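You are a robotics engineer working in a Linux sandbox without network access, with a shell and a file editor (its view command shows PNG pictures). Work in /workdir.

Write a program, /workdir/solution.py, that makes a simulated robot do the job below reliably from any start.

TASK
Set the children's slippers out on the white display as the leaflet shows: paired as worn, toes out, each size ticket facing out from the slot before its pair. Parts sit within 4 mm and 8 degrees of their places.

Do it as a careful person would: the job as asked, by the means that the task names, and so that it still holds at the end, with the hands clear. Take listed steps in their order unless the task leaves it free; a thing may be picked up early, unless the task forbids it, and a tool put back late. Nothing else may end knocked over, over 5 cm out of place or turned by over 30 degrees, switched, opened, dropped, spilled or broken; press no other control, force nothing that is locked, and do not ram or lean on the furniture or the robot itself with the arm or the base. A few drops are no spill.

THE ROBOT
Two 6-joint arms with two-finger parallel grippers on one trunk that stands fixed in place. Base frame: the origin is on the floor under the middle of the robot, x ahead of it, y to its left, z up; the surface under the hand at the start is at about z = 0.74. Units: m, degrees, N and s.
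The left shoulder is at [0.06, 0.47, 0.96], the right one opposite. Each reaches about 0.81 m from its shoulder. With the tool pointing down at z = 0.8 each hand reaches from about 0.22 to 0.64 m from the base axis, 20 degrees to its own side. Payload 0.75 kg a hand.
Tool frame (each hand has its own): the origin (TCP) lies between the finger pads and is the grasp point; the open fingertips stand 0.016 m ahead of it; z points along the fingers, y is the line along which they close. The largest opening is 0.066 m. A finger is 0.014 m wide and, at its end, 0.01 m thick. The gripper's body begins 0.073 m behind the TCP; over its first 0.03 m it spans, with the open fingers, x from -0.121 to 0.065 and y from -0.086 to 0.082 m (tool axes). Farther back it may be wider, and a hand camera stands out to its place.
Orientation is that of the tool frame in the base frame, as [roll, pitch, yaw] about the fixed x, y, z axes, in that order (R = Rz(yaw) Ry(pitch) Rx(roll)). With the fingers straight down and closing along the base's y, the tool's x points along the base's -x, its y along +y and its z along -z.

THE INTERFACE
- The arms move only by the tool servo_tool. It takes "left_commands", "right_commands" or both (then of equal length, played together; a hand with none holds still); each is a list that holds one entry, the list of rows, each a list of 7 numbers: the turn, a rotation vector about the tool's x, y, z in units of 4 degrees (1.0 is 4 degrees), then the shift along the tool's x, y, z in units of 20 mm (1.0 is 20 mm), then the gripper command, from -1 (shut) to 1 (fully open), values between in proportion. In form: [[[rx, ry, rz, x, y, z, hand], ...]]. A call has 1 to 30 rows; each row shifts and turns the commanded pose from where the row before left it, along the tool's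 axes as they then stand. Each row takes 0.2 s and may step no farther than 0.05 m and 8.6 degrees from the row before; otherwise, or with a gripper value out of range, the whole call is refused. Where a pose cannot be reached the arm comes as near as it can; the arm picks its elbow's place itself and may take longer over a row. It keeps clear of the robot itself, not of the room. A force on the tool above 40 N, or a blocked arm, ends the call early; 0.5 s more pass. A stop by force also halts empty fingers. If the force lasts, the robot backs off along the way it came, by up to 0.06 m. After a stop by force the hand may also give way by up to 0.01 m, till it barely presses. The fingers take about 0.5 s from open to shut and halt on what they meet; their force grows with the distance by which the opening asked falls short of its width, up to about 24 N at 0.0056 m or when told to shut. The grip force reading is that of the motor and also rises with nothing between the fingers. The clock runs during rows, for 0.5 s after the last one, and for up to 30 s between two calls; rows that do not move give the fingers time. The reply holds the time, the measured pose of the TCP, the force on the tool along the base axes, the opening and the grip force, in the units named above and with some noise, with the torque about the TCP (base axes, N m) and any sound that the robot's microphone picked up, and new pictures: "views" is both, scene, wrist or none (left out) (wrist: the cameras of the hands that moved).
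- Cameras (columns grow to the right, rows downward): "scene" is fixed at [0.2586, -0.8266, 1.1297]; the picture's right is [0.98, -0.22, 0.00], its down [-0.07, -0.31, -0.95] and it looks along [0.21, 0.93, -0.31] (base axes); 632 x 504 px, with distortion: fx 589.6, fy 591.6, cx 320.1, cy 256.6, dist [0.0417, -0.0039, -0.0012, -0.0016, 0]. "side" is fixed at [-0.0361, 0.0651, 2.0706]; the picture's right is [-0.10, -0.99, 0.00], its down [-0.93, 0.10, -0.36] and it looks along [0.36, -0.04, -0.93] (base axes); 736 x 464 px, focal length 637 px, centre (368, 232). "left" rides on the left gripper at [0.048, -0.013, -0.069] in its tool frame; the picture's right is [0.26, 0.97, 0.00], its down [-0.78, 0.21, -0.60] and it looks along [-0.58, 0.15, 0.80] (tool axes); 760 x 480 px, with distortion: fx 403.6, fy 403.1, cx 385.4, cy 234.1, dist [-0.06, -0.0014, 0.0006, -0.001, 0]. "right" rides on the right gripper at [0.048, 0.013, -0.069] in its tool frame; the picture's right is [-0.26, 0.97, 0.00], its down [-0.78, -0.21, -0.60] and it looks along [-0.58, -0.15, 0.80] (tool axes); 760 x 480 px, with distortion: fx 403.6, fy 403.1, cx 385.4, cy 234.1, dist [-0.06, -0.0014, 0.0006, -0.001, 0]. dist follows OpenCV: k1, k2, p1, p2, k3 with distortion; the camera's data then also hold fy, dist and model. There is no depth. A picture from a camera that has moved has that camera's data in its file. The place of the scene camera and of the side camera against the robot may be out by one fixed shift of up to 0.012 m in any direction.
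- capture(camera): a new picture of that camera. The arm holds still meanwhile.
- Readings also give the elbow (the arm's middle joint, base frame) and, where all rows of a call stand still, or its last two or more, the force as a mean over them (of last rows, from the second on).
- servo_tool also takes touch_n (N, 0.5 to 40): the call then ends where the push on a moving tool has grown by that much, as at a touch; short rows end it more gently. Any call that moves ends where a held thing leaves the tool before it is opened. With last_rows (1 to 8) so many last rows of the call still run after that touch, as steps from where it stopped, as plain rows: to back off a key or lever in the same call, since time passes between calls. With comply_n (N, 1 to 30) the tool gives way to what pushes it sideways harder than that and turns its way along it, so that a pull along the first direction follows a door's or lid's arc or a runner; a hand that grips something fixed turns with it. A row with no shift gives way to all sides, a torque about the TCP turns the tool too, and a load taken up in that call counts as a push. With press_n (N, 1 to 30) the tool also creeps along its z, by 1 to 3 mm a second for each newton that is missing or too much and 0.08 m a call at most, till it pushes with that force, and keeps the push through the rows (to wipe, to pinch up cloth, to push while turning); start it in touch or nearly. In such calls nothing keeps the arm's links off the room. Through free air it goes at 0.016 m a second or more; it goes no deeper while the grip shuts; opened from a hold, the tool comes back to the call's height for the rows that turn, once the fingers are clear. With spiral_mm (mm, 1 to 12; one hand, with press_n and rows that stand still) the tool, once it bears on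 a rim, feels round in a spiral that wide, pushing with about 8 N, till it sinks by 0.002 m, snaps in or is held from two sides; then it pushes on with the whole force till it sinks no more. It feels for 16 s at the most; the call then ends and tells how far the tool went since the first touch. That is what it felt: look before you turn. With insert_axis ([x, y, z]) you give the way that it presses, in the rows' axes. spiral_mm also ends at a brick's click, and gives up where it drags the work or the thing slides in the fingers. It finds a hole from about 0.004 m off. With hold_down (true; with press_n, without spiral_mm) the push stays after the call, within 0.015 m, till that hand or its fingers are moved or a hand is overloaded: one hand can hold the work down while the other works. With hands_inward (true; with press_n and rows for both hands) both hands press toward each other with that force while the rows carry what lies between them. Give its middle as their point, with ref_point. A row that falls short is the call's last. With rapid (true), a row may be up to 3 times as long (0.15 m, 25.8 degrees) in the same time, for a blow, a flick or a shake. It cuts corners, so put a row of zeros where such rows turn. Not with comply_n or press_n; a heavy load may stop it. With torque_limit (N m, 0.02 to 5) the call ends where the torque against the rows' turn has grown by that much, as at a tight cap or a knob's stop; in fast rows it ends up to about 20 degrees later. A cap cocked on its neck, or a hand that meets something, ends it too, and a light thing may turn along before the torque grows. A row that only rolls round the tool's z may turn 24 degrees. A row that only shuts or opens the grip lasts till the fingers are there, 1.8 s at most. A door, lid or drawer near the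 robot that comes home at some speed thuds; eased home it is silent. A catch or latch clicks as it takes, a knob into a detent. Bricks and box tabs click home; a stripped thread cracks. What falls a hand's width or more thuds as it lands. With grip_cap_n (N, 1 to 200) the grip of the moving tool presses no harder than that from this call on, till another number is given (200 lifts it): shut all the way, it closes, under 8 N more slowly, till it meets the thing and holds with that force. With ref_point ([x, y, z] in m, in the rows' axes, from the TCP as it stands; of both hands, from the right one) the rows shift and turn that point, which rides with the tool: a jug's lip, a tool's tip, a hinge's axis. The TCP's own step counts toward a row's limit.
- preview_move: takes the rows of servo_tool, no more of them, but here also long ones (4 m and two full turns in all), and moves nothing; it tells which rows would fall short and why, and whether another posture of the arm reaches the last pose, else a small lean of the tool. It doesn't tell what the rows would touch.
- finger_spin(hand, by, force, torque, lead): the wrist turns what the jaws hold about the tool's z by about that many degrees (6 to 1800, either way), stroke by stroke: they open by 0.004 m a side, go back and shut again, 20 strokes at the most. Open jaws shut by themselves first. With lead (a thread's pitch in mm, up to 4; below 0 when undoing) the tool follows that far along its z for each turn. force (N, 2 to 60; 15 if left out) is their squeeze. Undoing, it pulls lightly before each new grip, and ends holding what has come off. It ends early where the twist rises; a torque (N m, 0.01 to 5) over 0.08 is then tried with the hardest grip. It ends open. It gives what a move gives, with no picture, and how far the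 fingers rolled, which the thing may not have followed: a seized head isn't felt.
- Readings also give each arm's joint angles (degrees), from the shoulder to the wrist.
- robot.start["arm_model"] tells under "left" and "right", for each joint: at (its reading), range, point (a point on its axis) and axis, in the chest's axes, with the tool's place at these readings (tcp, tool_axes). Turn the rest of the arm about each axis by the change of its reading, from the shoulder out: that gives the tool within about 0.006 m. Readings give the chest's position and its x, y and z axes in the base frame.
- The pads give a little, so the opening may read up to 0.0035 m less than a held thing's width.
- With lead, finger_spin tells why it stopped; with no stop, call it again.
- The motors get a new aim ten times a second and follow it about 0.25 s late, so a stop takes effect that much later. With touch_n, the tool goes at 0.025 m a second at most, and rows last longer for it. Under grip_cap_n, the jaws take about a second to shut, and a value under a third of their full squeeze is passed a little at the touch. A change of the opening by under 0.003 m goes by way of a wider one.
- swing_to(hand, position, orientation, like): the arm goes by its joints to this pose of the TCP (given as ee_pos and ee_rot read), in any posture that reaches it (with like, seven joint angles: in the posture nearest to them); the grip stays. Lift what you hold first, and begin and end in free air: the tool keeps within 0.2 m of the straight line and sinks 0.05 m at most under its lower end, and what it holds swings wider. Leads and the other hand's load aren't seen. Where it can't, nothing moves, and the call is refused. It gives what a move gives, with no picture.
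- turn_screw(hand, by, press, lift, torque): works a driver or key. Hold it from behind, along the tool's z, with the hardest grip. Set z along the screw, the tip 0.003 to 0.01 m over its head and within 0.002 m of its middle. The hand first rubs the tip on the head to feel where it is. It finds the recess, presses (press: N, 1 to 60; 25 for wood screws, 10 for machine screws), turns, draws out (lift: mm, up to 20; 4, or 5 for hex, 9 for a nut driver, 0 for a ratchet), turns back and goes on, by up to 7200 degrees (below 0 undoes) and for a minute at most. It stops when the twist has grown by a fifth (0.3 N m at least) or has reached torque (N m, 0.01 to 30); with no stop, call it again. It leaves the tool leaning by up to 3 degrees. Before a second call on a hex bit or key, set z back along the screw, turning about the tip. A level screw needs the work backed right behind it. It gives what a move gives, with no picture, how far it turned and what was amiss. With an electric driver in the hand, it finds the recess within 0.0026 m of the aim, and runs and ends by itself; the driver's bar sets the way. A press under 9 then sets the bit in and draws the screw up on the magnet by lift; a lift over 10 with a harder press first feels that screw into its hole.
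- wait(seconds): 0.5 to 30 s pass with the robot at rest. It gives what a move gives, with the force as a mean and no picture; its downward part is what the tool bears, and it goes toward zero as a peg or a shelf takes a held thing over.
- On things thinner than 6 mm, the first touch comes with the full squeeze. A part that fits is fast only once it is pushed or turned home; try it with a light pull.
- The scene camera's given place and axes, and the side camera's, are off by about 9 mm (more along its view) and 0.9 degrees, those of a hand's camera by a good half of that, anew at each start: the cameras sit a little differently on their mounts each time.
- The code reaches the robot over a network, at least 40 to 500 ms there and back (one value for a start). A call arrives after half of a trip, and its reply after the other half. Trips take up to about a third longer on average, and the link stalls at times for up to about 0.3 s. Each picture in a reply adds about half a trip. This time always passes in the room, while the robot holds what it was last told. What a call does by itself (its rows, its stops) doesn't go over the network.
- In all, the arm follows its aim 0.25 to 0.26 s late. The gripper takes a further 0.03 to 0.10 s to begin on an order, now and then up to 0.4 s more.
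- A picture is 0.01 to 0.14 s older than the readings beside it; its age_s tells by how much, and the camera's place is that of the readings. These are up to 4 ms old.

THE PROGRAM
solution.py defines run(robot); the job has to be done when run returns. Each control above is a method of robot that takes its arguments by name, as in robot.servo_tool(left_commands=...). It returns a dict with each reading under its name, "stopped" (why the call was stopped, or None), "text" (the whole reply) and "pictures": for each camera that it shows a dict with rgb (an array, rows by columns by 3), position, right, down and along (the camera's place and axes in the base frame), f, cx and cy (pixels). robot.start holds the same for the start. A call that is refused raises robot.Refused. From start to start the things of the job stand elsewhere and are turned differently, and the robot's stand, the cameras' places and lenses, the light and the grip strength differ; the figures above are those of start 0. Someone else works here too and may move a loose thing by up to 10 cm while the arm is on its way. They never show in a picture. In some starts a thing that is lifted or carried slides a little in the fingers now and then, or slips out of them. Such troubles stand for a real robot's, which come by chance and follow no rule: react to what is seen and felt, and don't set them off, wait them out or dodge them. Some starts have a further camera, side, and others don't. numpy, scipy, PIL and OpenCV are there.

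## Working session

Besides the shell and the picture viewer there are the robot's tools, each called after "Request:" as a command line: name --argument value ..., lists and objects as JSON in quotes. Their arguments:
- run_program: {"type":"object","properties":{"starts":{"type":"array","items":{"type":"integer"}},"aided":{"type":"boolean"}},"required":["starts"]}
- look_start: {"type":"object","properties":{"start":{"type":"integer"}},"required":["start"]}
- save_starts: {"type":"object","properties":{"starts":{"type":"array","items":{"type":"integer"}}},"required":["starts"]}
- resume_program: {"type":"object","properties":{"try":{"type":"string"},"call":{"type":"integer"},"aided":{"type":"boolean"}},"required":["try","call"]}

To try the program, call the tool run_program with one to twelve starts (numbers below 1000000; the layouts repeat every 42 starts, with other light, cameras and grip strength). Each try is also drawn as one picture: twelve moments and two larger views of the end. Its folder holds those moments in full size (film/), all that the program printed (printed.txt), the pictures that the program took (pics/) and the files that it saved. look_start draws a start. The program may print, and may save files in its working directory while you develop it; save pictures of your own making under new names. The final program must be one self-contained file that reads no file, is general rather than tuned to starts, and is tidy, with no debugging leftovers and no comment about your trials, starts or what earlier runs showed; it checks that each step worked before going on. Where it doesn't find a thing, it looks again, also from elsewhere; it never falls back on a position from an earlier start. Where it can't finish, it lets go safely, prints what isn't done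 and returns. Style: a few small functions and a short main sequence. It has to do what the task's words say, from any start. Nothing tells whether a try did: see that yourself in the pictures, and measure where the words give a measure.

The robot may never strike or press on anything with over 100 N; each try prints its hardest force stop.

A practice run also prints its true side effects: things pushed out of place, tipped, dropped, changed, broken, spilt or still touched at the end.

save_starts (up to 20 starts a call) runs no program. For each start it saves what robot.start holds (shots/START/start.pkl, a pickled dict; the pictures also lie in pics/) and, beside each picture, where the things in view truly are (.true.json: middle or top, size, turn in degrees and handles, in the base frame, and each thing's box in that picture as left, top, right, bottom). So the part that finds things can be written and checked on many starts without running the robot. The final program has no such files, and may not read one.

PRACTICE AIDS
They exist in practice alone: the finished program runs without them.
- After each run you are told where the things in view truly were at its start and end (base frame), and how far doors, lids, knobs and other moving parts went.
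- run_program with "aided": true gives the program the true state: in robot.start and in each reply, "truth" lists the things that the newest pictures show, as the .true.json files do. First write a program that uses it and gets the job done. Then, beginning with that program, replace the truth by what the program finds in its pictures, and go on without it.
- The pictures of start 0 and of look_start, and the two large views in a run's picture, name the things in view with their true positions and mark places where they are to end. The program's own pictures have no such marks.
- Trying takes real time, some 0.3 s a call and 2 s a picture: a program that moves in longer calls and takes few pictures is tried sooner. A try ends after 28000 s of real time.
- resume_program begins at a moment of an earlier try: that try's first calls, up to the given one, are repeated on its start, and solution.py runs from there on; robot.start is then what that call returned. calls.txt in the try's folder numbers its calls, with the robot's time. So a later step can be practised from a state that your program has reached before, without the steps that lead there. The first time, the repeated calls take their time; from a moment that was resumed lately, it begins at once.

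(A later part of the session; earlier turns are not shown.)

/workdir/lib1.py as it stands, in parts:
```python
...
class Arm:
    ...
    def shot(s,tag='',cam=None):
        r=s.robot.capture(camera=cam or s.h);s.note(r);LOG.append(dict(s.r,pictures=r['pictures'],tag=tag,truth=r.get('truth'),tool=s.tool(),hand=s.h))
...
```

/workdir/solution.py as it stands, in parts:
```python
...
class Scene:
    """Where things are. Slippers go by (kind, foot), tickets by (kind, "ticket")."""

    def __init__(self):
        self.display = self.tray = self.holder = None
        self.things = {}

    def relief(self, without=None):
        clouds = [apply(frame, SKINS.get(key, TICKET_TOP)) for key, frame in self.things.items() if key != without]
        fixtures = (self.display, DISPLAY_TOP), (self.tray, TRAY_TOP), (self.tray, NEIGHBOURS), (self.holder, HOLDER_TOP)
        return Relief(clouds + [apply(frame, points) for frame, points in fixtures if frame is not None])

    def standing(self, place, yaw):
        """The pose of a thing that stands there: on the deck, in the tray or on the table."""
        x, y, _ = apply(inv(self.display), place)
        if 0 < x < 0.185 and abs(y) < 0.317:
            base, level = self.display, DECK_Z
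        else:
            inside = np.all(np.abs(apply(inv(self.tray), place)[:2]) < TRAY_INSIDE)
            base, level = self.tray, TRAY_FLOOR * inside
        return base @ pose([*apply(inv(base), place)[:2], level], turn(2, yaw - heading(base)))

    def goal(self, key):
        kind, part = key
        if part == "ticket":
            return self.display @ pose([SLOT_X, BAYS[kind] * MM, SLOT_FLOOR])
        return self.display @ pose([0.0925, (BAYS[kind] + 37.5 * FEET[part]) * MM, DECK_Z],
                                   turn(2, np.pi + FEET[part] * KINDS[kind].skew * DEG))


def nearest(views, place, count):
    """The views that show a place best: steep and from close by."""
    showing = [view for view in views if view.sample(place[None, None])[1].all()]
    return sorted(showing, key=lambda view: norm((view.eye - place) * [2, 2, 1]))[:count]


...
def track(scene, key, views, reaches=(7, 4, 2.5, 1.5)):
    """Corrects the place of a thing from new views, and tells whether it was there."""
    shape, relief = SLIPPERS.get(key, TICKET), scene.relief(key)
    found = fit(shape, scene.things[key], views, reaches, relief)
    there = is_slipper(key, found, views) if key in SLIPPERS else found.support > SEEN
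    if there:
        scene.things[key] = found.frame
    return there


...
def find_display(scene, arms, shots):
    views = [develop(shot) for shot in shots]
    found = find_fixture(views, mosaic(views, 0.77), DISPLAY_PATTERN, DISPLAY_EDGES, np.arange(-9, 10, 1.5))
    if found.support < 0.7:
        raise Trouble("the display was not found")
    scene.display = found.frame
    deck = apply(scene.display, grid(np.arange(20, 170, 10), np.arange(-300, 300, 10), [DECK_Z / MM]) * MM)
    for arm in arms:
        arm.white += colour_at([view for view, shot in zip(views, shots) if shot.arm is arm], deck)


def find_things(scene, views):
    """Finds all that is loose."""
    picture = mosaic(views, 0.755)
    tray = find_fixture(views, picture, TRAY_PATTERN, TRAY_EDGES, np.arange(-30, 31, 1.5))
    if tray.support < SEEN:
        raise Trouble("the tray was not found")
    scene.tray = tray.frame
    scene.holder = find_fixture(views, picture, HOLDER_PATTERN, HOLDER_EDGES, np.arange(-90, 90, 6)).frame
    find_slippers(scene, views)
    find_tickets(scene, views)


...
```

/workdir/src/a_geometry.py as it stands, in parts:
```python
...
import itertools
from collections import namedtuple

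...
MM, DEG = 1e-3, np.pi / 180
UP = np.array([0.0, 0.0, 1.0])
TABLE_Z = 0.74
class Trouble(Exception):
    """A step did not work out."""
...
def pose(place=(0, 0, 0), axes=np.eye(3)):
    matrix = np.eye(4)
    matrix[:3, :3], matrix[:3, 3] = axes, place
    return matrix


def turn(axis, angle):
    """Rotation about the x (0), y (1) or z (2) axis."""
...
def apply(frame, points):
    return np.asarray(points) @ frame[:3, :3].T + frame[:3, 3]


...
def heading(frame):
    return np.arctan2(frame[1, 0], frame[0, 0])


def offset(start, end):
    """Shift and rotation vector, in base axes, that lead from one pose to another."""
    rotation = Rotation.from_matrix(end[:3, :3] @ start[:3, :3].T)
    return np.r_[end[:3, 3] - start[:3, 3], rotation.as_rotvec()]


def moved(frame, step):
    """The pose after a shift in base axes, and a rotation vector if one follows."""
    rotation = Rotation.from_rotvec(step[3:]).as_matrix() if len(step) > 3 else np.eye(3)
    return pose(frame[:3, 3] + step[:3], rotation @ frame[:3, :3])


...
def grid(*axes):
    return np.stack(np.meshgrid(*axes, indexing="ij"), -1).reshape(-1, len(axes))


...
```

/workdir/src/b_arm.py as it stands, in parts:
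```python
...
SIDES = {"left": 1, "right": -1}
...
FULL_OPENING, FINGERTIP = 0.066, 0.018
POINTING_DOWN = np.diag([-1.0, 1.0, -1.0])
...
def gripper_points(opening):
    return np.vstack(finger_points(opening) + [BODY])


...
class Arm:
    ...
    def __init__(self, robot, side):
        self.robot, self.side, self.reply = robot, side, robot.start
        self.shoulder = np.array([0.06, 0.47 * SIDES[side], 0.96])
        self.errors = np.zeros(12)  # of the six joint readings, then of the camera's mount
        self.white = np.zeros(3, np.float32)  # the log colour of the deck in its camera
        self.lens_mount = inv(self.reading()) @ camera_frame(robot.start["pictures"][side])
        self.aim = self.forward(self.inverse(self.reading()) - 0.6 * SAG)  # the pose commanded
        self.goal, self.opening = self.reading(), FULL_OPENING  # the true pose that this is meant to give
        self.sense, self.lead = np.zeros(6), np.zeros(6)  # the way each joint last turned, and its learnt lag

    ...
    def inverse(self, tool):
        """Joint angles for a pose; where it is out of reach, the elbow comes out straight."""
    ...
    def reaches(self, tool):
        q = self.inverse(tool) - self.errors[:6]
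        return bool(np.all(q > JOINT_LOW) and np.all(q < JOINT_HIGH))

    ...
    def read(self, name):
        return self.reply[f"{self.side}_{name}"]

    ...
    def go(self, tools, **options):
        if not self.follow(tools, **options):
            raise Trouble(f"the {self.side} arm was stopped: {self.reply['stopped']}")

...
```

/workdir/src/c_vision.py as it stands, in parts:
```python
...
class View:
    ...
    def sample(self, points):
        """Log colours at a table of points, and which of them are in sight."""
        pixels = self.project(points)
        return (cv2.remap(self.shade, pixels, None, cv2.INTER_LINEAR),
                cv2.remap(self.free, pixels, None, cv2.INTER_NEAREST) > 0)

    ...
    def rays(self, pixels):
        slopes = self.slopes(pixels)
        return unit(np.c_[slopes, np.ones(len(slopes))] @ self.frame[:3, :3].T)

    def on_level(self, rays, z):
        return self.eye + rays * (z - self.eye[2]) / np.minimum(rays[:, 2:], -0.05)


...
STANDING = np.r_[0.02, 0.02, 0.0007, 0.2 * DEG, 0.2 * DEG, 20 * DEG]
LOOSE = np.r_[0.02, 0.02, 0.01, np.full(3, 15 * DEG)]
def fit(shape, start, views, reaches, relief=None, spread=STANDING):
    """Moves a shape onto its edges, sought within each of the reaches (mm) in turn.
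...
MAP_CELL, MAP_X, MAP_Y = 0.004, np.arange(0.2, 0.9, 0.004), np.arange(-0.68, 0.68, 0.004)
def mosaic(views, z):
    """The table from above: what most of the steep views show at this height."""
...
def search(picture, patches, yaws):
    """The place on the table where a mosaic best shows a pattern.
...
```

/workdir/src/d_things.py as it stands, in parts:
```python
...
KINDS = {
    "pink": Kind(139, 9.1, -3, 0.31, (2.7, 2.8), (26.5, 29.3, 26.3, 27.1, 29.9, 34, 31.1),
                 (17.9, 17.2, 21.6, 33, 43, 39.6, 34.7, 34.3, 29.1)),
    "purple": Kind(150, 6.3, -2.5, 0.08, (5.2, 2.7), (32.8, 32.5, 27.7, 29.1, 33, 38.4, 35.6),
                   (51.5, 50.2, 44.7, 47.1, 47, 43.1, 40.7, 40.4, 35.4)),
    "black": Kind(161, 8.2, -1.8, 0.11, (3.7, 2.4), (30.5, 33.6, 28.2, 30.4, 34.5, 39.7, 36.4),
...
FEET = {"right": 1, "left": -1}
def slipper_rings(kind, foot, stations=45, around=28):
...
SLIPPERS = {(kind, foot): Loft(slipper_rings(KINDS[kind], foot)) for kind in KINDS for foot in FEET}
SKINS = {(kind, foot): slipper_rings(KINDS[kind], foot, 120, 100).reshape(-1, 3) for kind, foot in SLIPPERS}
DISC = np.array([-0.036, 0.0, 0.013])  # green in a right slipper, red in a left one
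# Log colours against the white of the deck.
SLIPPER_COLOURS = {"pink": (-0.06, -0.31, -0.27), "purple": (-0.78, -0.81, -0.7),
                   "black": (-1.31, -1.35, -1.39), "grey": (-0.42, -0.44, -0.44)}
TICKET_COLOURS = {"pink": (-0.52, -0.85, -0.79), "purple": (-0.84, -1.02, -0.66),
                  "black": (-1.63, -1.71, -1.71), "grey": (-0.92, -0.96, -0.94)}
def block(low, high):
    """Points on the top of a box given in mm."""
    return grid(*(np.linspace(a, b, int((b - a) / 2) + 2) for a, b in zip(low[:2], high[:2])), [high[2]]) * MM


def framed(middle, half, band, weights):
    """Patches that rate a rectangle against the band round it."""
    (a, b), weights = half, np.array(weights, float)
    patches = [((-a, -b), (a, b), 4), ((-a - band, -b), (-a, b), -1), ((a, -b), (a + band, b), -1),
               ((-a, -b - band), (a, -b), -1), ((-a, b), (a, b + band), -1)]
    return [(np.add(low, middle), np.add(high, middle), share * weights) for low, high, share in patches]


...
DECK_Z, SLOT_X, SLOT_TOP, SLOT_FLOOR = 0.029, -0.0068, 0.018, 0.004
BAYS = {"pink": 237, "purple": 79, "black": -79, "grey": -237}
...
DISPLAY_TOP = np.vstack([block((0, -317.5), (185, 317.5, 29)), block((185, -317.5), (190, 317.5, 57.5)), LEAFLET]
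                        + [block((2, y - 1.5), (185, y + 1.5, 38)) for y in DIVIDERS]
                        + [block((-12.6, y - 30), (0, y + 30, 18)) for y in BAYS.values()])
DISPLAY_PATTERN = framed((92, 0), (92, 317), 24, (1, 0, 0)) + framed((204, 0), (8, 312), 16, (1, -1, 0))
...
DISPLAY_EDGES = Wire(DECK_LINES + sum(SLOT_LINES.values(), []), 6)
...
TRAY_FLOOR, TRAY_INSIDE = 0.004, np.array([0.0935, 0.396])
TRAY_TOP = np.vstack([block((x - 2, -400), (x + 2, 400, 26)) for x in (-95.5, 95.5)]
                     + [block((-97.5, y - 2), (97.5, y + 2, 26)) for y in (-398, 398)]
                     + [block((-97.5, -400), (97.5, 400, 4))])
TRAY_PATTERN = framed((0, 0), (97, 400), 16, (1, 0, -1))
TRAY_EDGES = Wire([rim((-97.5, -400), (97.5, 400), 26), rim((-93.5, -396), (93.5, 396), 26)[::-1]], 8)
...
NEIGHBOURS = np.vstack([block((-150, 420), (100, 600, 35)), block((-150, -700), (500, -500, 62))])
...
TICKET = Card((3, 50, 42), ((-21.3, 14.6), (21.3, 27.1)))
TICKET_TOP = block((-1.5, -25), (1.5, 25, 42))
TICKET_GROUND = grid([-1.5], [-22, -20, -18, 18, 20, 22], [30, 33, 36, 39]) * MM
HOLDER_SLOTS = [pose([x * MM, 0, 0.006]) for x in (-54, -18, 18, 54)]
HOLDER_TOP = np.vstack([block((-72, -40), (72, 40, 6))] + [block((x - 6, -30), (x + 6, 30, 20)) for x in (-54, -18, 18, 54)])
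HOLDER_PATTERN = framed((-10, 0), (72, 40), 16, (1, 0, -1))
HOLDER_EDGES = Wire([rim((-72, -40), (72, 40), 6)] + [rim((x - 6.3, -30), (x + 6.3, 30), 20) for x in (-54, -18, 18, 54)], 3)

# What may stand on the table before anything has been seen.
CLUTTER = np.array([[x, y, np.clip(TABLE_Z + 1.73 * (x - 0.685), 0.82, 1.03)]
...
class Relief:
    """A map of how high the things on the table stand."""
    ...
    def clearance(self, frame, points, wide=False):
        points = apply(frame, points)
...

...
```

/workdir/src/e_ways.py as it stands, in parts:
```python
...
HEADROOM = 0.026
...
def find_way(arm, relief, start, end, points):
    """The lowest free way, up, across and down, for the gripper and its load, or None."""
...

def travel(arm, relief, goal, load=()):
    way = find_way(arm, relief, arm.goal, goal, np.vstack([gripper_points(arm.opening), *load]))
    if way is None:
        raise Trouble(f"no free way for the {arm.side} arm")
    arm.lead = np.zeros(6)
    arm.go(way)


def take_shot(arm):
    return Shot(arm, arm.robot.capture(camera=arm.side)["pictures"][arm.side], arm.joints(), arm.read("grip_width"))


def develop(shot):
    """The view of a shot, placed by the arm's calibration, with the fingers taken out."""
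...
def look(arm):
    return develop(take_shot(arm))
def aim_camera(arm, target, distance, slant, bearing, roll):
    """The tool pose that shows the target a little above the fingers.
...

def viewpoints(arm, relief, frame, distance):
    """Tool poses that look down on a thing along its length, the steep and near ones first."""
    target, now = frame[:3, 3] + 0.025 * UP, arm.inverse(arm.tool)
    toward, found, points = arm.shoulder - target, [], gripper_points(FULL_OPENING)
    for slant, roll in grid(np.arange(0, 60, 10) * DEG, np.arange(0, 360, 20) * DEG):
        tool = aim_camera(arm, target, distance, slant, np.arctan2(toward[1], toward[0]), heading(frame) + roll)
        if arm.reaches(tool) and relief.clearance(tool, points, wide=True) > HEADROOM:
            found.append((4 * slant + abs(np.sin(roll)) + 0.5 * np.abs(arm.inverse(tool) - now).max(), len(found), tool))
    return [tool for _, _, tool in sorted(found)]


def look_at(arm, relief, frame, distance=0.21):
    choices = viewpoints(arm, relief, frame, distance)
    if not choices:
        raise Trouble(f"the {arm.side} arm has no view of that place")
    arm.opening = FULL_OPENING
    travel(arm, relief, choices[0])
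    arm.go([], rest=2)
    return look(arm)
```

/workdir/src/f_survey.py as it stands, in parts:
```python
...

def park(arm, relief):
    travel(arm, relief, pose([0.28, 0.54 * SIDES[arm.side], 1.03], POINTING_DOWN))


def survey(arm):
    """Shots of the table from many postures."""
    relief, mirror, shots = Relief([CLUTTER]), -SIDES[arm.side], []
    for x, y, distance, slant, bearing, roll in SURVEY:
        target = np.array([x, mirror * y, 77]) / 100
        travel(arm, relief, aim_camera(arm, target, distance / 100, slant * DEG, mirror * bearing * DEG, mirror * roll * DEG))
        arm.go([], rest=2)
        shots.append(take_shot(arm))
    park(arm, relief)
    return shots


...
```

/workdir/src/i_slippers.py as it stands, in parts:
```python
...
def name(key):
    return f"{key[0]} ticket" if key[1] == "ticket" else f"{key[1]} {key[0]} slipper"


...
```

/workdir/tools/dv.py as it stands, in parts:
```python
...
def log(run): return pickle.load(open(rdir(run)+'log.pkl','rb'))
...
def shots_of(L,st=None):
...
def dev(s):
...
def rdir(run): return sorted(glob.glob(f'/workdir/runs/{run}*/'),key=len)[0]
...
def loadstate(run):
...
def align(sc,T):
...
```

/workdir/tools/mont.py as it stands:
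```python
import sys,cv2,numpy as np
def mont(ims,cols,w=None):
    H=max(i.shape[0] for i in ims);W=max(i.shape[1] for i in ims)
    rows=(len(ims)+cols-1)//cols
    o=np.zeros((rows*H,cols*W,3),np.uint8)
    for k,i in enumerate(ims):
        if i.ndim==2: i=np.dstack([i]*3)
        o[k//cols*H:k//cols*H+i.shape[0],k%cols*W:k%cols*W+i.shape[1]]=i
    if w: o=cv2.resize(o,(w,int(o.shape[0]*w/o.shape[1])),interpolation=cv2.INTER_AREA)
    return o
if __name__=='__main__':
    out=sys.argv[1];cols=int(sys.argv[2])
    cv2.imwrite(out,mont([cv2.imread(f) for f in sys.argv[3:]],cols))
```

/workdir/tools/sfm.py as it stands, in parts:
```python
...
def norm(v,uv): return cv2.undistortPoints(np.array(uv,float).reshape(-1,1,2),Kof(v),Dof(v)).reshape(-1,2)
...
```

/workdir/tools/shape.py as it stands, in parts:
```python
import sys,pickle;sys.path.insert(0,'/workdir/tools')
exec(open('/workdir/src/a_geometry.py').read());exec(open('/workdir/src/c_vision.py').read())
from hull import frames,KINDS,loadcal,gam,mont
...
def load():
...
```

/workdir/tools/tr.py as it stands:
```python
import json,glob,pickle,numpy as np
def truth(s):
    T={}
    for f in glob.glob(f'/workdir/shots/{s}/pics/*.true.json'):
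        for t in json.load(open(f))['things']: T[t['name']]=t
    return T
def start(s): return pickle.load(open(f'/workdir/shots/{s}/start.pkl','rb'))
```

View /workdir/v/hov1.png

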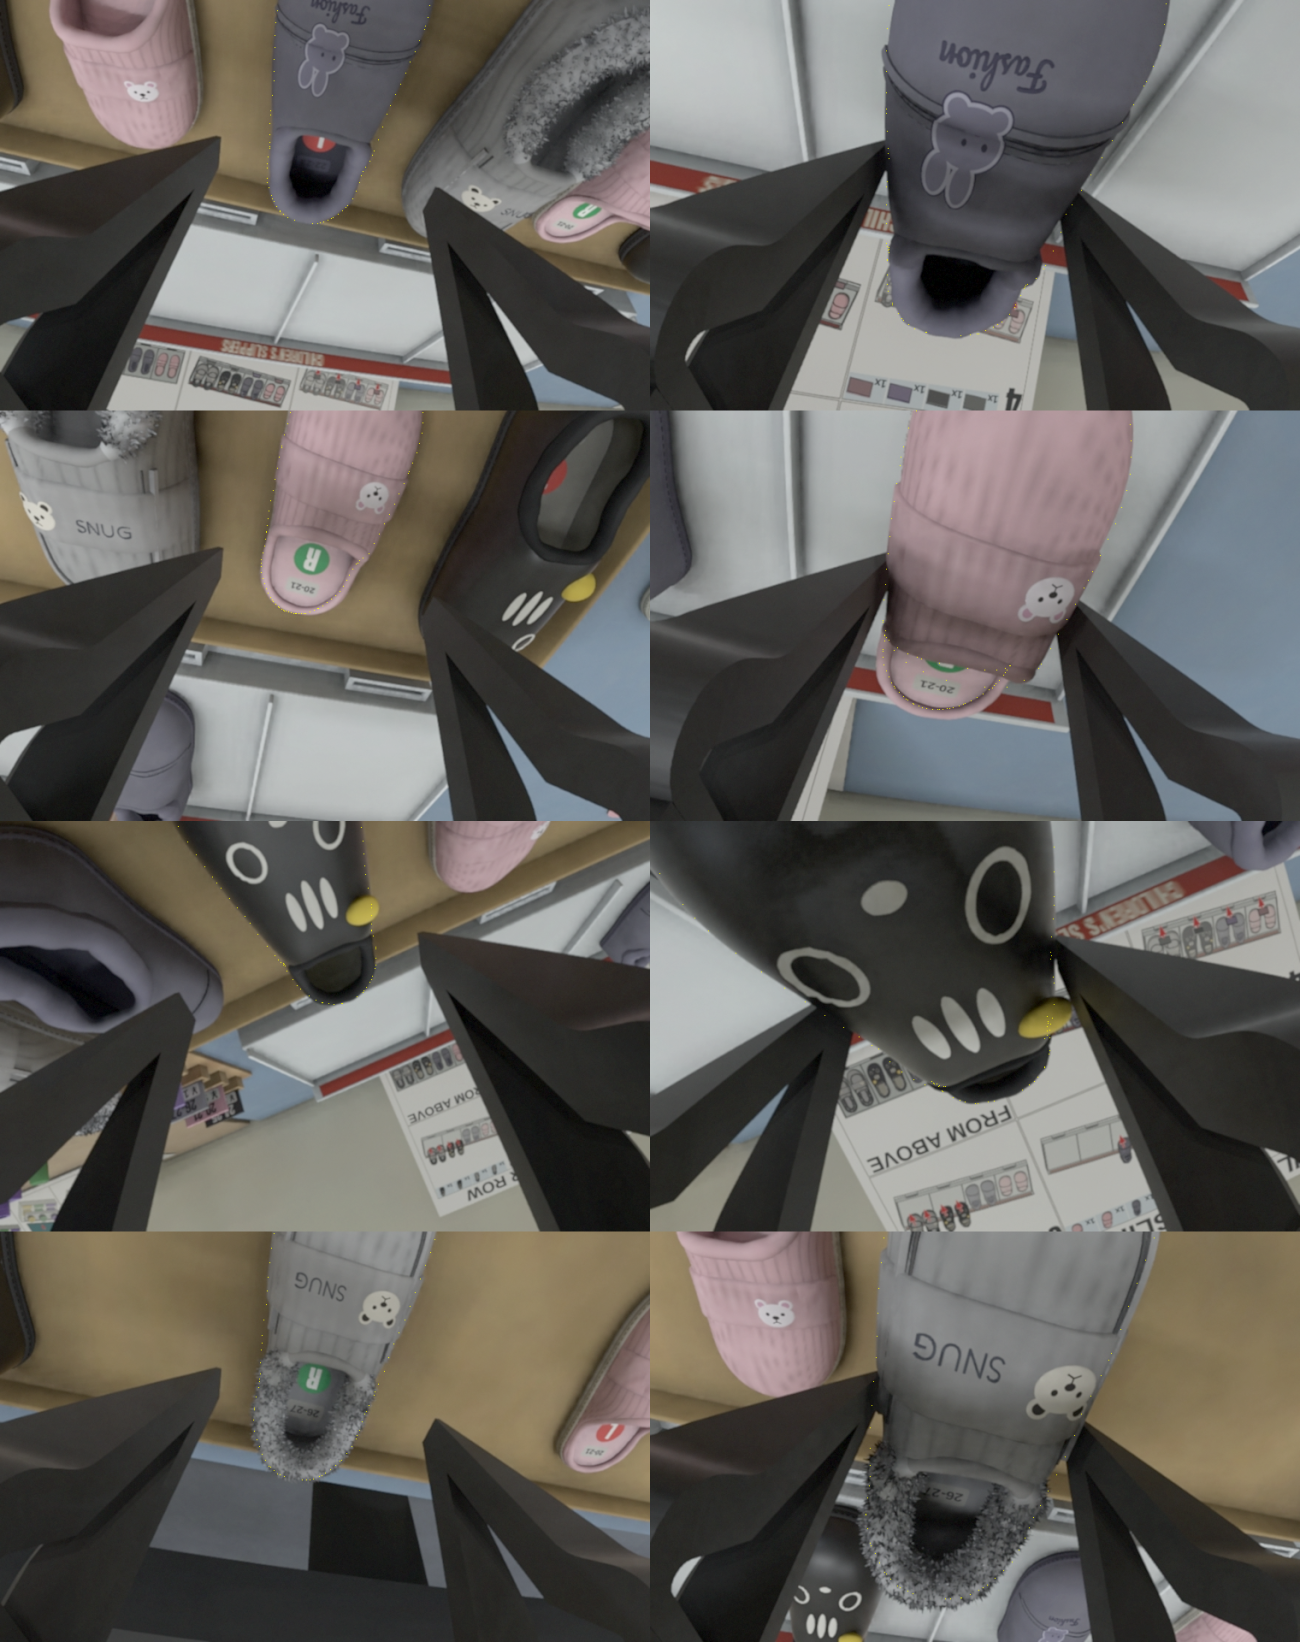

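```bash
cd /workdir && cp -r src src_bak1 && python3 - <<'E'
import re
# ---- arm
p='src/b_arm.py';s=open(p).read()
s=s.replace("""        self.robot, self.side, self.reply = robot, side, robot.start
""","""        self.robot, self.side, self.reply, self.other = robot, side, robot.start, None
        self.home = pose([0.28, 0.54 * SIDES[side], 1.03], POINTING_DOWN)
""")
open(p,'w').write(s)
# ---- ways
p='src/e_ways.py';s=open(p).read()
a=s.index("def travel(");b=s.index("def take_shot")
s=s[:a]+'''def move(arm, relief, goal, load=()):
    way = find_way(arm, relief, arm.goal, goal, np.vstack([gripper_points(arm.opening), *load]))
    if way is None:
        raise Trouble(f"no free way for the {arm.side} arm")
    arm.lead = np.zeros(6)
    arm.go(way)


def park(arm, relief):
    if norm(offset(arm.goal, arm.home)) > 0.01:
        move(arm, relief, arm.home)


def travel(arm, relief, goal, load=()):
    """Moves one arm over the table, with the other out of its way."""
    park(arm.other, relief)
    move(arm, relief, goal, load)


'''+s[b:]
a=s.index("def viewpoints(")
s=s[:a]+'''def viewpoints(arm, relief, frame, distance):
    """Tool poses that look down on a thing, with a cost that favours steep ones along its length."""
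    target, now = frame[:3, 3] + 0.025 * UP, arm.inverse(arm.tool)
    toward, found, points = arm.shoulder - target, [], gripper_points(FULL_OPENING)
    for slant, roll in grid(np.arange(0, 60, 10) * DEG, np.arange(0, 360, 20) * DEG):
        tool = aim_camera(arm, target, distance, slant, np.arctan2(toward[1], toward[0]), heading(frame) + roll)
        if arm.reaches(tool) and relief.clearance(tool, points, wide=True) > HEADROOM:
            found.append((4 * slant + abs(np.sin(roll)) + 0.5 * np.abs(arm.inverse(tool) - now).max(), arm, tool))
    return found


def look_from(arm, relief, tool):
    arm.opening = FULL_OPENING
    travel(arm, relief, tool)
    arm.go([], rest=2)
    return look(arm)


def look_at(arms, relief, frame, distance=0.21, unlike=()):
    """The best view of a place that either arm can take, and that differs from some earlier ones."""
    choices = [(cost, arm, tool) for one in arms for cost, arm, tool in viewpoints(one, relief, frame, distance)
               if all(norm(offset(tool, view.tool)[3:]) > 35 * DEG for view in unlike)]
    if not choices:
        raise Trouble("neither arm has a view of that place")
    _, arm, tool = min(choices, key=lambda choice: choice[0])
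    return look_from(arm, relief, tool)
'''
open(p,'w').write(s)
p='src/f_survey.py';s=open(p).read()
a=s.index("def park(");b=s.index("def survey(")
s=s[:a]+s[b:]
s=s.replace("""        shots.append(take_shot(arm))
    park(arm, relief)
""","""        shots.append(take_shot(arm))
""")
open(p,'w').write(s)
E
cat > src/g_scene.py <<'E'


# ---------------------------------------------------------------- finding things

SEEN = 0.6  # the least support for a thing that counts as found
JOLT = np.r_[0.007, 0.007, 0.005, np.full(3, 10 * DEG)]
TICKETS = [(kind, "ticket") for kind in KINDS]


class Scene:
    """Where things are. Slippers go by (kind, foot), tickets by (kind, "ticket")."""

    def __init__(self):
        self.display = self.tray = self.holder = None
        self.things, self.lost = {}, {}  # the poses of the things found, and the last ones of the others
        self.checked, self.tries = set(), Counter()  # seen from close by; times set on their places

    def relief(self, without=()):
        clouds = [apply(frame, SKINS[key]) for key, frame in self.things.items() if key not in without]
        fixtures = (self.display, DISPLAY_TOP), (self.tray, TRAY_TOP), (self.tray, NEIGHBOURS), (self.holder, HOLDER_TOP)
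        return Relief(clouds + [apply(frame, points) for frame, points in fixtures if frame is not None])

    def lose(self, key):
        if key in self.things:
            self.lost[key] = self.things.pop(key)
        self.checked.discard(key)

    def standing(self, place, yaw):
        """The pose of a thing that stands there: on the deck, in the tray or on the table."""
        x, y, _ = apply(inv(self.display), place)
        if 0 < x < 0.185 and abs(y) < 0.317:
            base, level = self.display, DECK_Z
        else:
            inside = np.all(np.abs(apply(inv(self.tray), place)[:2]) < TRAY_INSIDE)
            base, level = self.tray, TRAY_FLOOR * inside
        return base @ pose([*apply(inv(base), place)[:2], level], turn(2, yaw - heading(base)))

    def goal(self, key):
        kind, part = key
        if part == "ticket":
            return self.display @ pose([SLOT_X, BAYS[kind] * MM, SLOT_FLOOR])
        return self.display @ pose([0.0925, (BAYS[kind] + 37.5 * FEET[part]) * MM, DECK_Z],
                                   turn(2, np.pi + FEET[part] * KINDS[kind].skew * DEG))

    def in_place(self, key):
        """Whether a thing is on its place; the margin grows a little with each try."""
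        if key not in self.things:
            return False
        error = offset(self.goal(key), self.things[key])
        margin = min(2.0 + 0.4 * self.tries[key], 3.6) if key in SLIPPERS else 2.8
        return norm(error[:3]) < margin * MM and norm(error[3:]) < 6.5 * DEG


def name(key):
    return f"{key[0]} ticket" if key in TICKETS else f"{key[1]} {key[0]} slipper"


def nearest(views, place, count):
    """The views that show a place best: steep and from close by."""
    showing = [view for view in views if view.sample(place[None, None])[1].all()]
    return sorted(showing, key=lambda view: norm((view.eye - place) * [2, 2, 1]))[:count]


def best_fits(shape, starts, views, reaches, relief, spread, count=1):
    return sorted((fit(shape, start, views, reaches, relief, spread) for start in starts), key=lambda found: -found.support)[:count]


def seek(shape, starts, views, relief, spread=STANDING, rounds=0):
    """The best fit from many rough poses; each round tries again round the best so far."""
    chance = np.random.default_rng(0)
    best = best_fits(shape, starts, views[:2], (12, 6), relief, spread, 3)
    best = best_fits(shape, [found.frame for found in best], views, (8, 5, 3, 2), relief, spread, 3)
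    for _ in range(rounds):
        starts = [moved(found.frame, chance.normal(size=6) * np.minimum(JOLT, spread)) for found in best for _ in range(4)]
        best = sorted(best + best_fits(shape, starts, views, (8, 5, 3, 2), relief, spread, 3), key=lambda found: -found.support)[:3]
    return best[0]


def colour_at(views, points):
    samples = [shade[seen] for shade, seen in (view.sample(points[None]) for view in views)]
    return np.median(np.vstack(samples), axis=0) if sum(map(len, samples)) > 8 else None


def colour_gap(colour, other):
    """How unlike two log colours are; the hue counts for more than the light."""
    light = np.mean(colour - other, axis=-1, keepdims=True)
    return np.abs(light[..., 0]) + 2.5 * norm(colour - other - light, axis=-1)


def has_colour(views, points, kind, colours):
    colour = colour_at(views, points)
    gaps = {} if colour is None else {other: colour_gap(colour, colours[other]) for other in colours}
    return bool(gaps) and min(gaps, key=gaps.get) == kind and gaps[kind] < 0.5


def is_there(key, found, views):
    """Whether a fit shows this thing: by its outline and colour, and a ticket also by its label."""
    if key in SLIPPERS:
        vamp = apply(found.frame, SLIPPERS[key].points[22:34, 3:11].reshape(-1, 3))
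        return found.support > SEEN and has_colour(views, vamp, key[0], SLIPPER_COLOURS)
    ground, label = (apply(found.frame, points) for points in (TICKET_GROUND, TICKET_LABEL))
    if found.support < SEEN or not has_colour(views, ground, key[0], TICKET_COLOURS) or colour_at(views, label) is None:
        return False
    return np.mean(colour_at(views, label) - colour_at(views, ground)) > 0.15


def find_fixture(views, picture, pattern, edges, yaws):
    seed = search(picture, pattern, yaws * DEG)
    starts = [seed @ pose(shift * MM) for shift in grid((-10, 0, 10), (-5, 5), [0])]
    found, = best_fits(edges, starts, views, (8, 5, 3), None, STANDING * [1, 1, 3, 1, 1, 1])
    return fit(edges, found.frame, views, (3, 2, 1.5), None, STANDING * [1, 1, 3, 2, 2, 1])


def discs(scene, views, foot):
    """Places where the coloured mark of this foot shows, save in the slippers that are known."""
    places = []
    for view in views:
        red, green, blue = np.moveaxis(view.shade, 2, 0)
        mask = green - np.maximum(red, blue) > 0.13 if foot == "right" else 2 * np.minimum(red - green, 1) - np.abs(green - blue) > 0.85
        mask = cv2.morphologyEx(mask.astype(np.uint8) & view.free, cv2.MORPH_CLOSE, np.ones((7, 7)))
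        _, _, boxes, middles = cv2.connectedComponentsWithStats(mask)
        for (_, _, width, height, area), ray in zip(boxes[1:], view.rays(middles)[1:]):
            place = view.on_level(ray[None], 0.77)[0]
            place = view.on_level(ray[None], scene.standing(place, 0)[2, 3] + DISC[2])[0]
            pixel = norm(place - view.eye) / view.lens[0, 0] / MM
            if area * pixel ** 2 > 45 and max(width, height) * pixel < 34 and ray[2] < -0.7 and place[0] < scene.display[0, 3] + 0.19:
                places.append((area * pixel ** 2, place))
    known, kept = [apply(frame, DISC) for key, frame in scene.things.items() if key in SLIPPERS], []
    for _, place in sorted(places, key=lambda entry: -entry[0]):
        if all(norm(place - other) > 0.027 for other in known + kept):
            kept.append(place)
    return kept


def track(scene, key, views):
    """Corrects the place of a thing from new views, and tells whether it was there."""
    found = fit(SHAPES[key], scene.things[key], views, (7, 4, 2.5, 1.5), scene.relief([key]))
    there = is_there(key, found, views)
    if there:
        scene.things[key] = found.frame
    return there


def accept(scene, views, fits):
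    """Enters the best of these fits that show their things and lie clear of the others."""
    for found, key in sorted(fits, key=lambda entry: -entry[0].support):
        free = all(norm(offset(found.frame, other)[:3]) > 0.03 for other in scene.things.values())
        if key not in scene.things and free and is_there(key, found, nearest(views, found.frame[:3, 3] + 0.03 * UP, 5)):
            scene.things[key] = found.frame


def find_slippers(scene, views):
    """Seeks the missing slippers by their marks, standing flat."""
    relief = scene.relief()
    for foot in FEET:
        missing, fits = [(kind, foot) for kind in KINDS if (kind, foot) not in scene.things], []
        for disc in discs(scene, views, foot) if missing else []:
            starts = [scene.standing(disc - turn(2, yaw) @ DISC, yaw) for yaw in np.arange(0, 360, 15) * DEG]
            fits += [(seek(SLIPPERS[key], starts, nearest(views, disc, 5), relief), key) for key in missing]
        accept(scene, views, fits)


def patch_of_colour(scene, views, colour, half):
    """Where, apart from the known things, a patch of this colour and half size in mm shows best."""
    cells = grid(MAP_X, MAP_Y, [0])
    known = Relief([apply(frame, SKINS[key]) for key, frame in scene.things.items()])
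    free = (known.wide[known.cells(cells)] <= TABLE_Z + MM) & (cells[:, 0] < scene.display[0, 3] + 0.19)
    likeness = np.exp(-(colour_gap(mosaic(views, 0.78), colour) / 0.35) ** 2) * free.reshape(len(MAP_X), -1)
    return search(np.dstack([likeness] * 3), framed((0, 0), half, 20, (1, 0, 0)), np.arange(0, 180, 10) * DEG)


def find_stray_slipper(scene, views, key):
    """Seeks one slipper of a pair by its colour, however it lies."""
    patch = patch_of_colour(scene, views, SLIPPER_COLOURS[key[0]], (KINDS[key[0]].length / 2, 30))
    views, relief = nearest(views, patch[:3, 3] + 0.04 * UP, 5), scene.relief()
    flat = [scene.standing(apply(patch, [x, y, 0]), heading(patch) + yaw)
            for x, y, yaw in grid((-0.012, 0, 0.012), (-0.008, 0.008), (0, np.pi))]
    tilted = [start @ pose([0, 0, 0.035], turn(0, roll) @ turn(1, pitch)) @ pose([0, 0, -0.02])
              for start in flat for roll, pitch in grid((-0.45, 0, 0.45), (-0.25, 0, 0.25))]
    level, loose = seek(SLIPPERS[key], flat, views, relief, STANDING, 2), seek(SLIPPERS[key], tilted, views, relief, LOOSE, 4)
    accept(scene, views, [(level if level.support > loose.support - 0.05 else loose, key)])


def find_tickets(scene, views):
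    """Seeks the missing tickets in the holder's slots."""
    for start in (scene.holder @ slot for slot in HOLDER_SLOTS):
        near = nearest([view for view in views if apply(inv(start), view.eye)[0] < -0.04], start[:3, 3] + 0.035 * UP, 4)
        found = fit(TICKET, start, near, (4, 2.5, 1.5), scene.relief())
        accept(scene, near, [(found, key) for key in TICKETS])


def find_display(scene, arms, shots):
    views = [develop(shot) for shot in shots]
    found = find_fixture(views, mosaic(views, 0.77), DISPLAY_PATTERN, DISPLAY_EDGES, np.arange(-9, 10, 1.5))
    if found.support < 0.7:
        raise Trouble("the display was not found")
    scene.display = found.frame
    deck = apply(scene.display, grid(np.arange(20, 170, 10), np.arange(-300, 300, 10), [DECK_Z / MM]) * MM)
    for arm in arms:
        arm.white += colour_at([view for view, shot in zip(views, shots) if shot.arm is arm], deck)


def find_tray_and_holder(scene, views):
    picture = mosaic(views, 0.755)
    tray = find_fixture(views, picture, TRAY_PATTERN, TRAY_EDGES, np.arange(-30, 31, 1.5))
    if tray.support < SEEN:
        raise Trouble("the tray was not found")
    scene.tray = tray.frame
    scene.holder = find_fixture(views, picture, HOLDER_PATTERN, HOLDER_EDGES, np.arange(-90, 90, 6)).frame


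def find_things(scene, views):
    """Follows the known things that these views show well, and seeks the others."""
    for key, frame in list(scene.things.items()):
        near = nearest(views, frame[:3, 3] + 0.03 * UP, 5)
        if key in SLIPPERS and len(near) >= 3 and not track(scene, key, near):
            scene.lose(key)
    find_slippers(scene, views)
    for kind, foot in SLIPPERS:
        if [(kind, other) in scene.things for other in FEET].count(True) == 1 and (kind, foot) not in scene.things:
            find_stray_slipper(scene, views, (kind, foot))
    if not all(key in scene.things for key in TICKETS):
        find_tickets(scene, views)
E
python3 - <<'E'
p='/workdir/src/d_things.py';s=open(p).read()
s=s.replace("""SKINS = {(kind, foot): slipper_rings(KINDS[kind], foot, 120, 100).reshape(-1, 3) for kind, foot in SLIPPERS}
""","")
s=s.replace("""TICKET_TOP = block((-1.5, -25), (1.5, 25, 42))
""","")
s=s.replace("""HOLDER_SLOTS =""","""TICKET_LABEL = grid([-1.5], [-19.5, -18, 18, 19.5], [17, 19, 21, 23, 25]) * MM
HOLDER_SLOTS =""")
s=s.replace("""# What may stand on the table""","""TICKETS = [(kind, "ticket") for kind in KINDS]
SHAPES = {**SLIPPERS, **dict.fromkeys(TICKETS, TICKET)}
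SKINS = {(kind, foot): slipper_rings(KINDS[kind], foot, 120, 100).reshape(-1, 3) for kind, foot in SLIPPERS}
SKINS.update(dict.fromkeys(TICKETS, grid((-1.5, 1.5), np.linspace(-25, 25, 26), np.linspace(0, 42, 22)) * MM))

# What may stand on the table""")
open(p,'w').write(s)
p='/workdir/src/g_scene.py';s=open(p).read()
s=s.replace("""TICKETS = [(kind, "ticket") for kind in KINDS]
""","")
open(p,'w').write(s)
p='/workdir/src/a_geometry.py';s=open(p).read()
s=s.replace("from collections import namedtuple","from collections import Counter, namedtuple")
open(p,'w').write(s)
E
cat > tools/reg.py <<'E'
exec(open('/workdir/tools/dv.py').read())
for run in sys.argv[1:]:
    L=log(run)[:27];A,S=shots_of(L);d=rdir(run)
    for a,e in zip(A,pickle.load(open(d+'err.pkl','rb')) if os.path.exists(d+'err.pkl') else pickle.load(open(d+'state.pkl','rb'))[0]): a.errors=e
    sc=Scene();t=time.time();find_display(sc,A,S);V=[dev(s) for s in S];find_tray_and_holder(sc,V);find_things(sc,V);T={t['name']:t for v in V for t in v.r['truth'] or []}.values()
    print(run,len(sc.things),round(time.time()-t),align(sc,T)[1],flush=True)
    o=[]
    for k in TICKETS:
        if k in sc.things:
            f=sc.things[k];near=nearest([view for view in V if apply(inv(f), view.eye)[0] < -0.04], f[:3, 3] + 0.035 * UP, 4)
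            o.append('%s %.2f'%(k[0],np.mean(colour_at(near,apply(f,TICKET_LABEL))-colour_at(near,apply(f,TICKET_GROUND)))))
    print('    ',o,flush=True)
E
export OMP_NUM_THREADS=1 OPENBLAS_NUM_THREADS=1
(python3 tools/reg.py 017_start7 017_start40 017_start3 017_start36 019_start32 021_start17 > /tmp/r1.txt 2>&1 & python3 tools/reg.py 018_start0 018_start7 018_start15 018_start21 019_start11 021_start0 > /tmp/r2.txt 2>&1; wait); cat /tmp/r1.txt /tmp/r2.txt
```

```text
017_start7 9 63 {'piR': 1.4, 'puR': 0.7, 'grR': 0.6, 'blR': 0.8, 'puL': 0.8, 'grL': 0.7, 'blL': 0.8, 'piL': 0.4, 'blT': 0.7}
     ['black 0.92']
017_start40 11 47 {'puR': 1.0, 'grR': 0.8, 'piR': 1.1, 'blR': 0.4, 'puL': 0.8, 'piL': 0.7, 'blL': 0.3, 'grL': 0.3, 'puT': 0.3, 'grT': 0.5, 'blT': 0.4}
     ['purple 0.24', 'black 0.95', 'grey 0.20']
017_start3 10 43 {'puR': 0.6, 'piR': 1.0, 'grR': 1.3, 'blR': 0.7, 'piL': 1.8, 'grL': 0.9, 'blL': 1.1, 'puL': 0.6, 'grT': 1.3, 'blT': 0.4}
     ['black 0.92', 'grey 0.16']
017_start36 10 40 {'puR': 0.6, 'piR': 0.7, 'blR': 0.3, 'grR': 0.7, 'piL': 0.8, 'blL': 1.0, 'puL': 0.3, 'grL': 1.1, 'puT': 0.4, 'blT': 1.1}
     ['purple 0.18', 'black 0.96']
019_start32 11 48 {'piR': 0.6, 'puR': 0.6, 'blR': 0.7, 'piL': 0.5, 'puL': 1.2, 'blL': 0.3, 'grL': 0.2, 'grR': 0.8, 'puT': 0.5, 'grT': 0.6, 'blT': 0.4}
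     ['purple 0.19', 'black 0.91', 'grey 0.16']
021_start17 9 31 {'puR': 1.2, 'piR': 1.0, 'grR': 0.4, 'blR': 1.0, 'piL': 0.9, 'blL': 0.6, 'puL': 1.2, 'grL': 0.9, 'blT': 0.8}
     ['black 0.89']
018_start0 9 50 {'puR': 0.5, 'piR': 0.6, 'blR': 1.1, 'grR': 0.6, 'piL': 0.8, 'puL': 1.2, 'blL': 0.4, 'grL': 0.6, 'blT': 0.9}
     ['black 0.92']
018_start7 10 57 {'piR': 1.3, 'puR': 0.7, 'grR': 0.6, 'blR': 0.8, 'piL': 1.0, 'grL': 0.8, 'puL': 1.0, 'blL': 0.7, 'puT': 0.8, 'blT': 0.5}
     ['purple 0.15', 'black 0.89']
018_start15 11 40 {'piR': 1.1, 'puR': 0.5, 'grR': 0.7, 'blR': 0.5, 'piL': 0.2, 'puL': 0.9, 'blL': 0.3, 'grL': 0.2, 'puT': 0.5, 'grT': 0.5, 'blT': 0.7}
     ['purple 0.22', 'black 1.02', 'grey 0.22']
018_start21 9 43 {'piR': 1.6, 'puR': 1.1, 'grR': 0.8, 'blR': 1.1, 'puL': 0.8, 'piL': 1.5, 'grL': 1.6, 'blL': 1.2, 'blT': 1.3}
     ['black 0.88']
019_start11 9 40 {'puR': 0.4, 'piR': 0.3, 'grR': 0.4, 'blR': 0.6, 'piL': 1.2, 'blL': 0.2, 'puL': 1.2, 'grL': 0.1, 'blT': 0.3}
     ['black 0.88']
021_start0 9 32 {'piR': 0.6, 'puR': 0.6, 'blR': 1.1, 'grR': 0.7, 'piL': 0.7, 'puL': 1.2, 'blL': 0.4, 'grL': 0.4, 'blT': 1.1}
     ['black 0.92']
```

```bash
cd /workdir && python3 - <<'E'
p='/workdir/src/d_things.py';s=open(p).read()
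s=s.replace("""TICKET_LABEL = grid([-1.5], [-19.5, -18, 18, 19.5], [17, 19, 21, 23, 25]) * MM
""","""TICKET_PRICE = grid([-1.5], np.arange(-14, 14.1, 0.5), [19, 20.5, 22, 23.5]).reshape(-1, 4, 3) * MM
""")
open(p,'w').write(s)
p='/workdir/src/g_scene.py';s=open(p).read()
a=s.index("def is_there(");b=s.index("def find_fixture")
s=s[:a]+'''def print_contrast(views, frame):
    """How strongly the price shows along the label of a ticket that would stand there."""
    samples = [view.sample(apply(frame, TICKET_PRICE)) for view in views if apply(inv(frame), view.eye)[0] < 0]
    return max([np.abs(shade[3:] - shade[:-3]).mean() for shade, seen in samples if seen.all()], default=0)


def is_there(key, found, views):
    """Whether a fit shows this thing: by its outline and colour, and a ticket also by its print."""
    if key in SLIPPERS:
        vamp = apply(found.frame, SLIPPERS[key].points[22:34, 3:11].reshape(-1, 3))
        return found.support > SEEN and has_colour(views, vamp, key[0], SLIPPER_COLOURS)
    return (found.support > SEEN and print_contrast(views, found.frame) > 0.08
            and has_colour(views, apply(found.frame, TICKET_GROUND), key[0], TICKET_COLOURS))


'''+s[b:]
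open(p,'w').write(s)
E
cat > /tmp/a.py <<'E'
exec(open('/workdir/tools/dv.py').read())
for run in sys.argv[1:]:
    A,S,sc0=loadstate(run);V=[dev(s) for s in S[:26]];sc=Scene();sc.__dict__.update(sc0.__dict__);sc.things={k:f for k,f in sc.things.items() if k in SLIPPERS};o=[]
    for start in [sc.holder @ slot for slot in HOLDER_SLOTS] + [sc.goal(k) for k in TICKETS]:
        near = nearest([view for view in V if apply(inv(start), view.eye)[0] < -0.04], start[:3, 3] + 0.035 * UP, 4)
        found = fit(TICKET, start, near, (4, 2.5, 1.5), sc.relief())
        o.append('%.2f '%found.support+'/'.join('%.2f'%print_contrast([v],found.frame) for v in near))
    print(run,o)
E
export OMP_NUM_THREADS=1 OPENBLAS_NUM_THREADS=1
python3 /tmp/a.py 018_start0 018_start7 018_start15 018_start21 019_start11 021_start17 019_start32
```

```text
018_start0 ['0.86 0.11/0.11/0.09/0.12', '0.92 0.13/0.12/0.10/0.14', '0.84 0.08/0.15/0.16/0.14', '0.95 0.11/0.12/0.12/0.15', '0.78 0.01/0.01/0.03/0.01', '0.80 0.01/0.01/0.01/0.02', '0.80 0.01/0.00/0.00/0.00', '0.82 0.02/0.01/0.00/0.01']
018_start7 ['0.94 0.00/0.00/0.26/0.19', '0.94 0.21/0.09/0.26/0.25', '0.90 0.13/0.25/0.32/0.00', '0.96 0.16/0.21/0.27/0.25', '0.79 0.00/0.01/0.01/0.01', '0.72 0.02/0.01/0.01/0.02', '0.67 0.00/0.01/0.03/0.02', '0.75 0.01/0.01/0.01/0.01']
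018_start15 ['0.93 0.25/0.31/0.31/0.14', '0.91 0.30/0.24/0.13', '0.85 0.26/0.14', '0.90 0.23', '0.80 0.01/0.00/0.02/0.01', '0.83 0.01/0.03/0.01/0.01', '0.79 0.05/0.01/0.00/0.00', '0.74 0.01/0.01/0.01/0.03']
018_start21 ['0.85 0.09/0.05/0.10/0.10', '0.93 0.08/0.11/0.13/0.10', '0.80 0.12/0.13/0.16/0.11', '0.93 0.11/0.11/0.10', '0.77 0.01/0.01/0.01/0.00', '0.57 0.02/0.02/0.02/0.02', '0.70 0.01/0.01/0.01/0.01', '0.76 0.01/0.01/0.00/0.02']
019_start11 ['0.93 0.15/0.22/0.13/0.18', '0.94 0.16/0.22/0.12/0.18', '0.89 0.11/0.21/0.28/0.18', '0.95 0.11/0.17/0.25/0.13', '0.77 0.01/0.01/0.02/0.00', '0.83 0.01/0.02/0.01/0.02', '0.85 0.01/0.01/0.01/0.01', '0.80 0.03/0.01/0.01/0.02']
021_start17 ['0.92 0.08/0.18/0.21/0.17', '0.93 0.10/0.17/0.22/0.16', '0.86 0.16/0.22/0.27/0.21', '0.95 0.17/0.18/0.10', '0.70 0.01/0.00/0.00/0.02', '0.82 0.01/0.01/0.00/0.00', '0.79 0.01/0.01/0.00/0.01', '0.82 0.02/0.01/0.00/0.00']
019_start32 ['0.93 0.16/0.18/0.18/0.00', '0.93 0.20/0.17/0.17/0.00', '0.86 0.24/0.20/0.00/0.08', '0.94 0.22/0.15/0.13', '0.75 0.01/0.02/0.01/0.02', '0.75 0.01/0.01/0.02/0.01', '0.82 0.01/0.01/0.01/0.00', '0.82 0.02/0.01/0.00/0.02']
```

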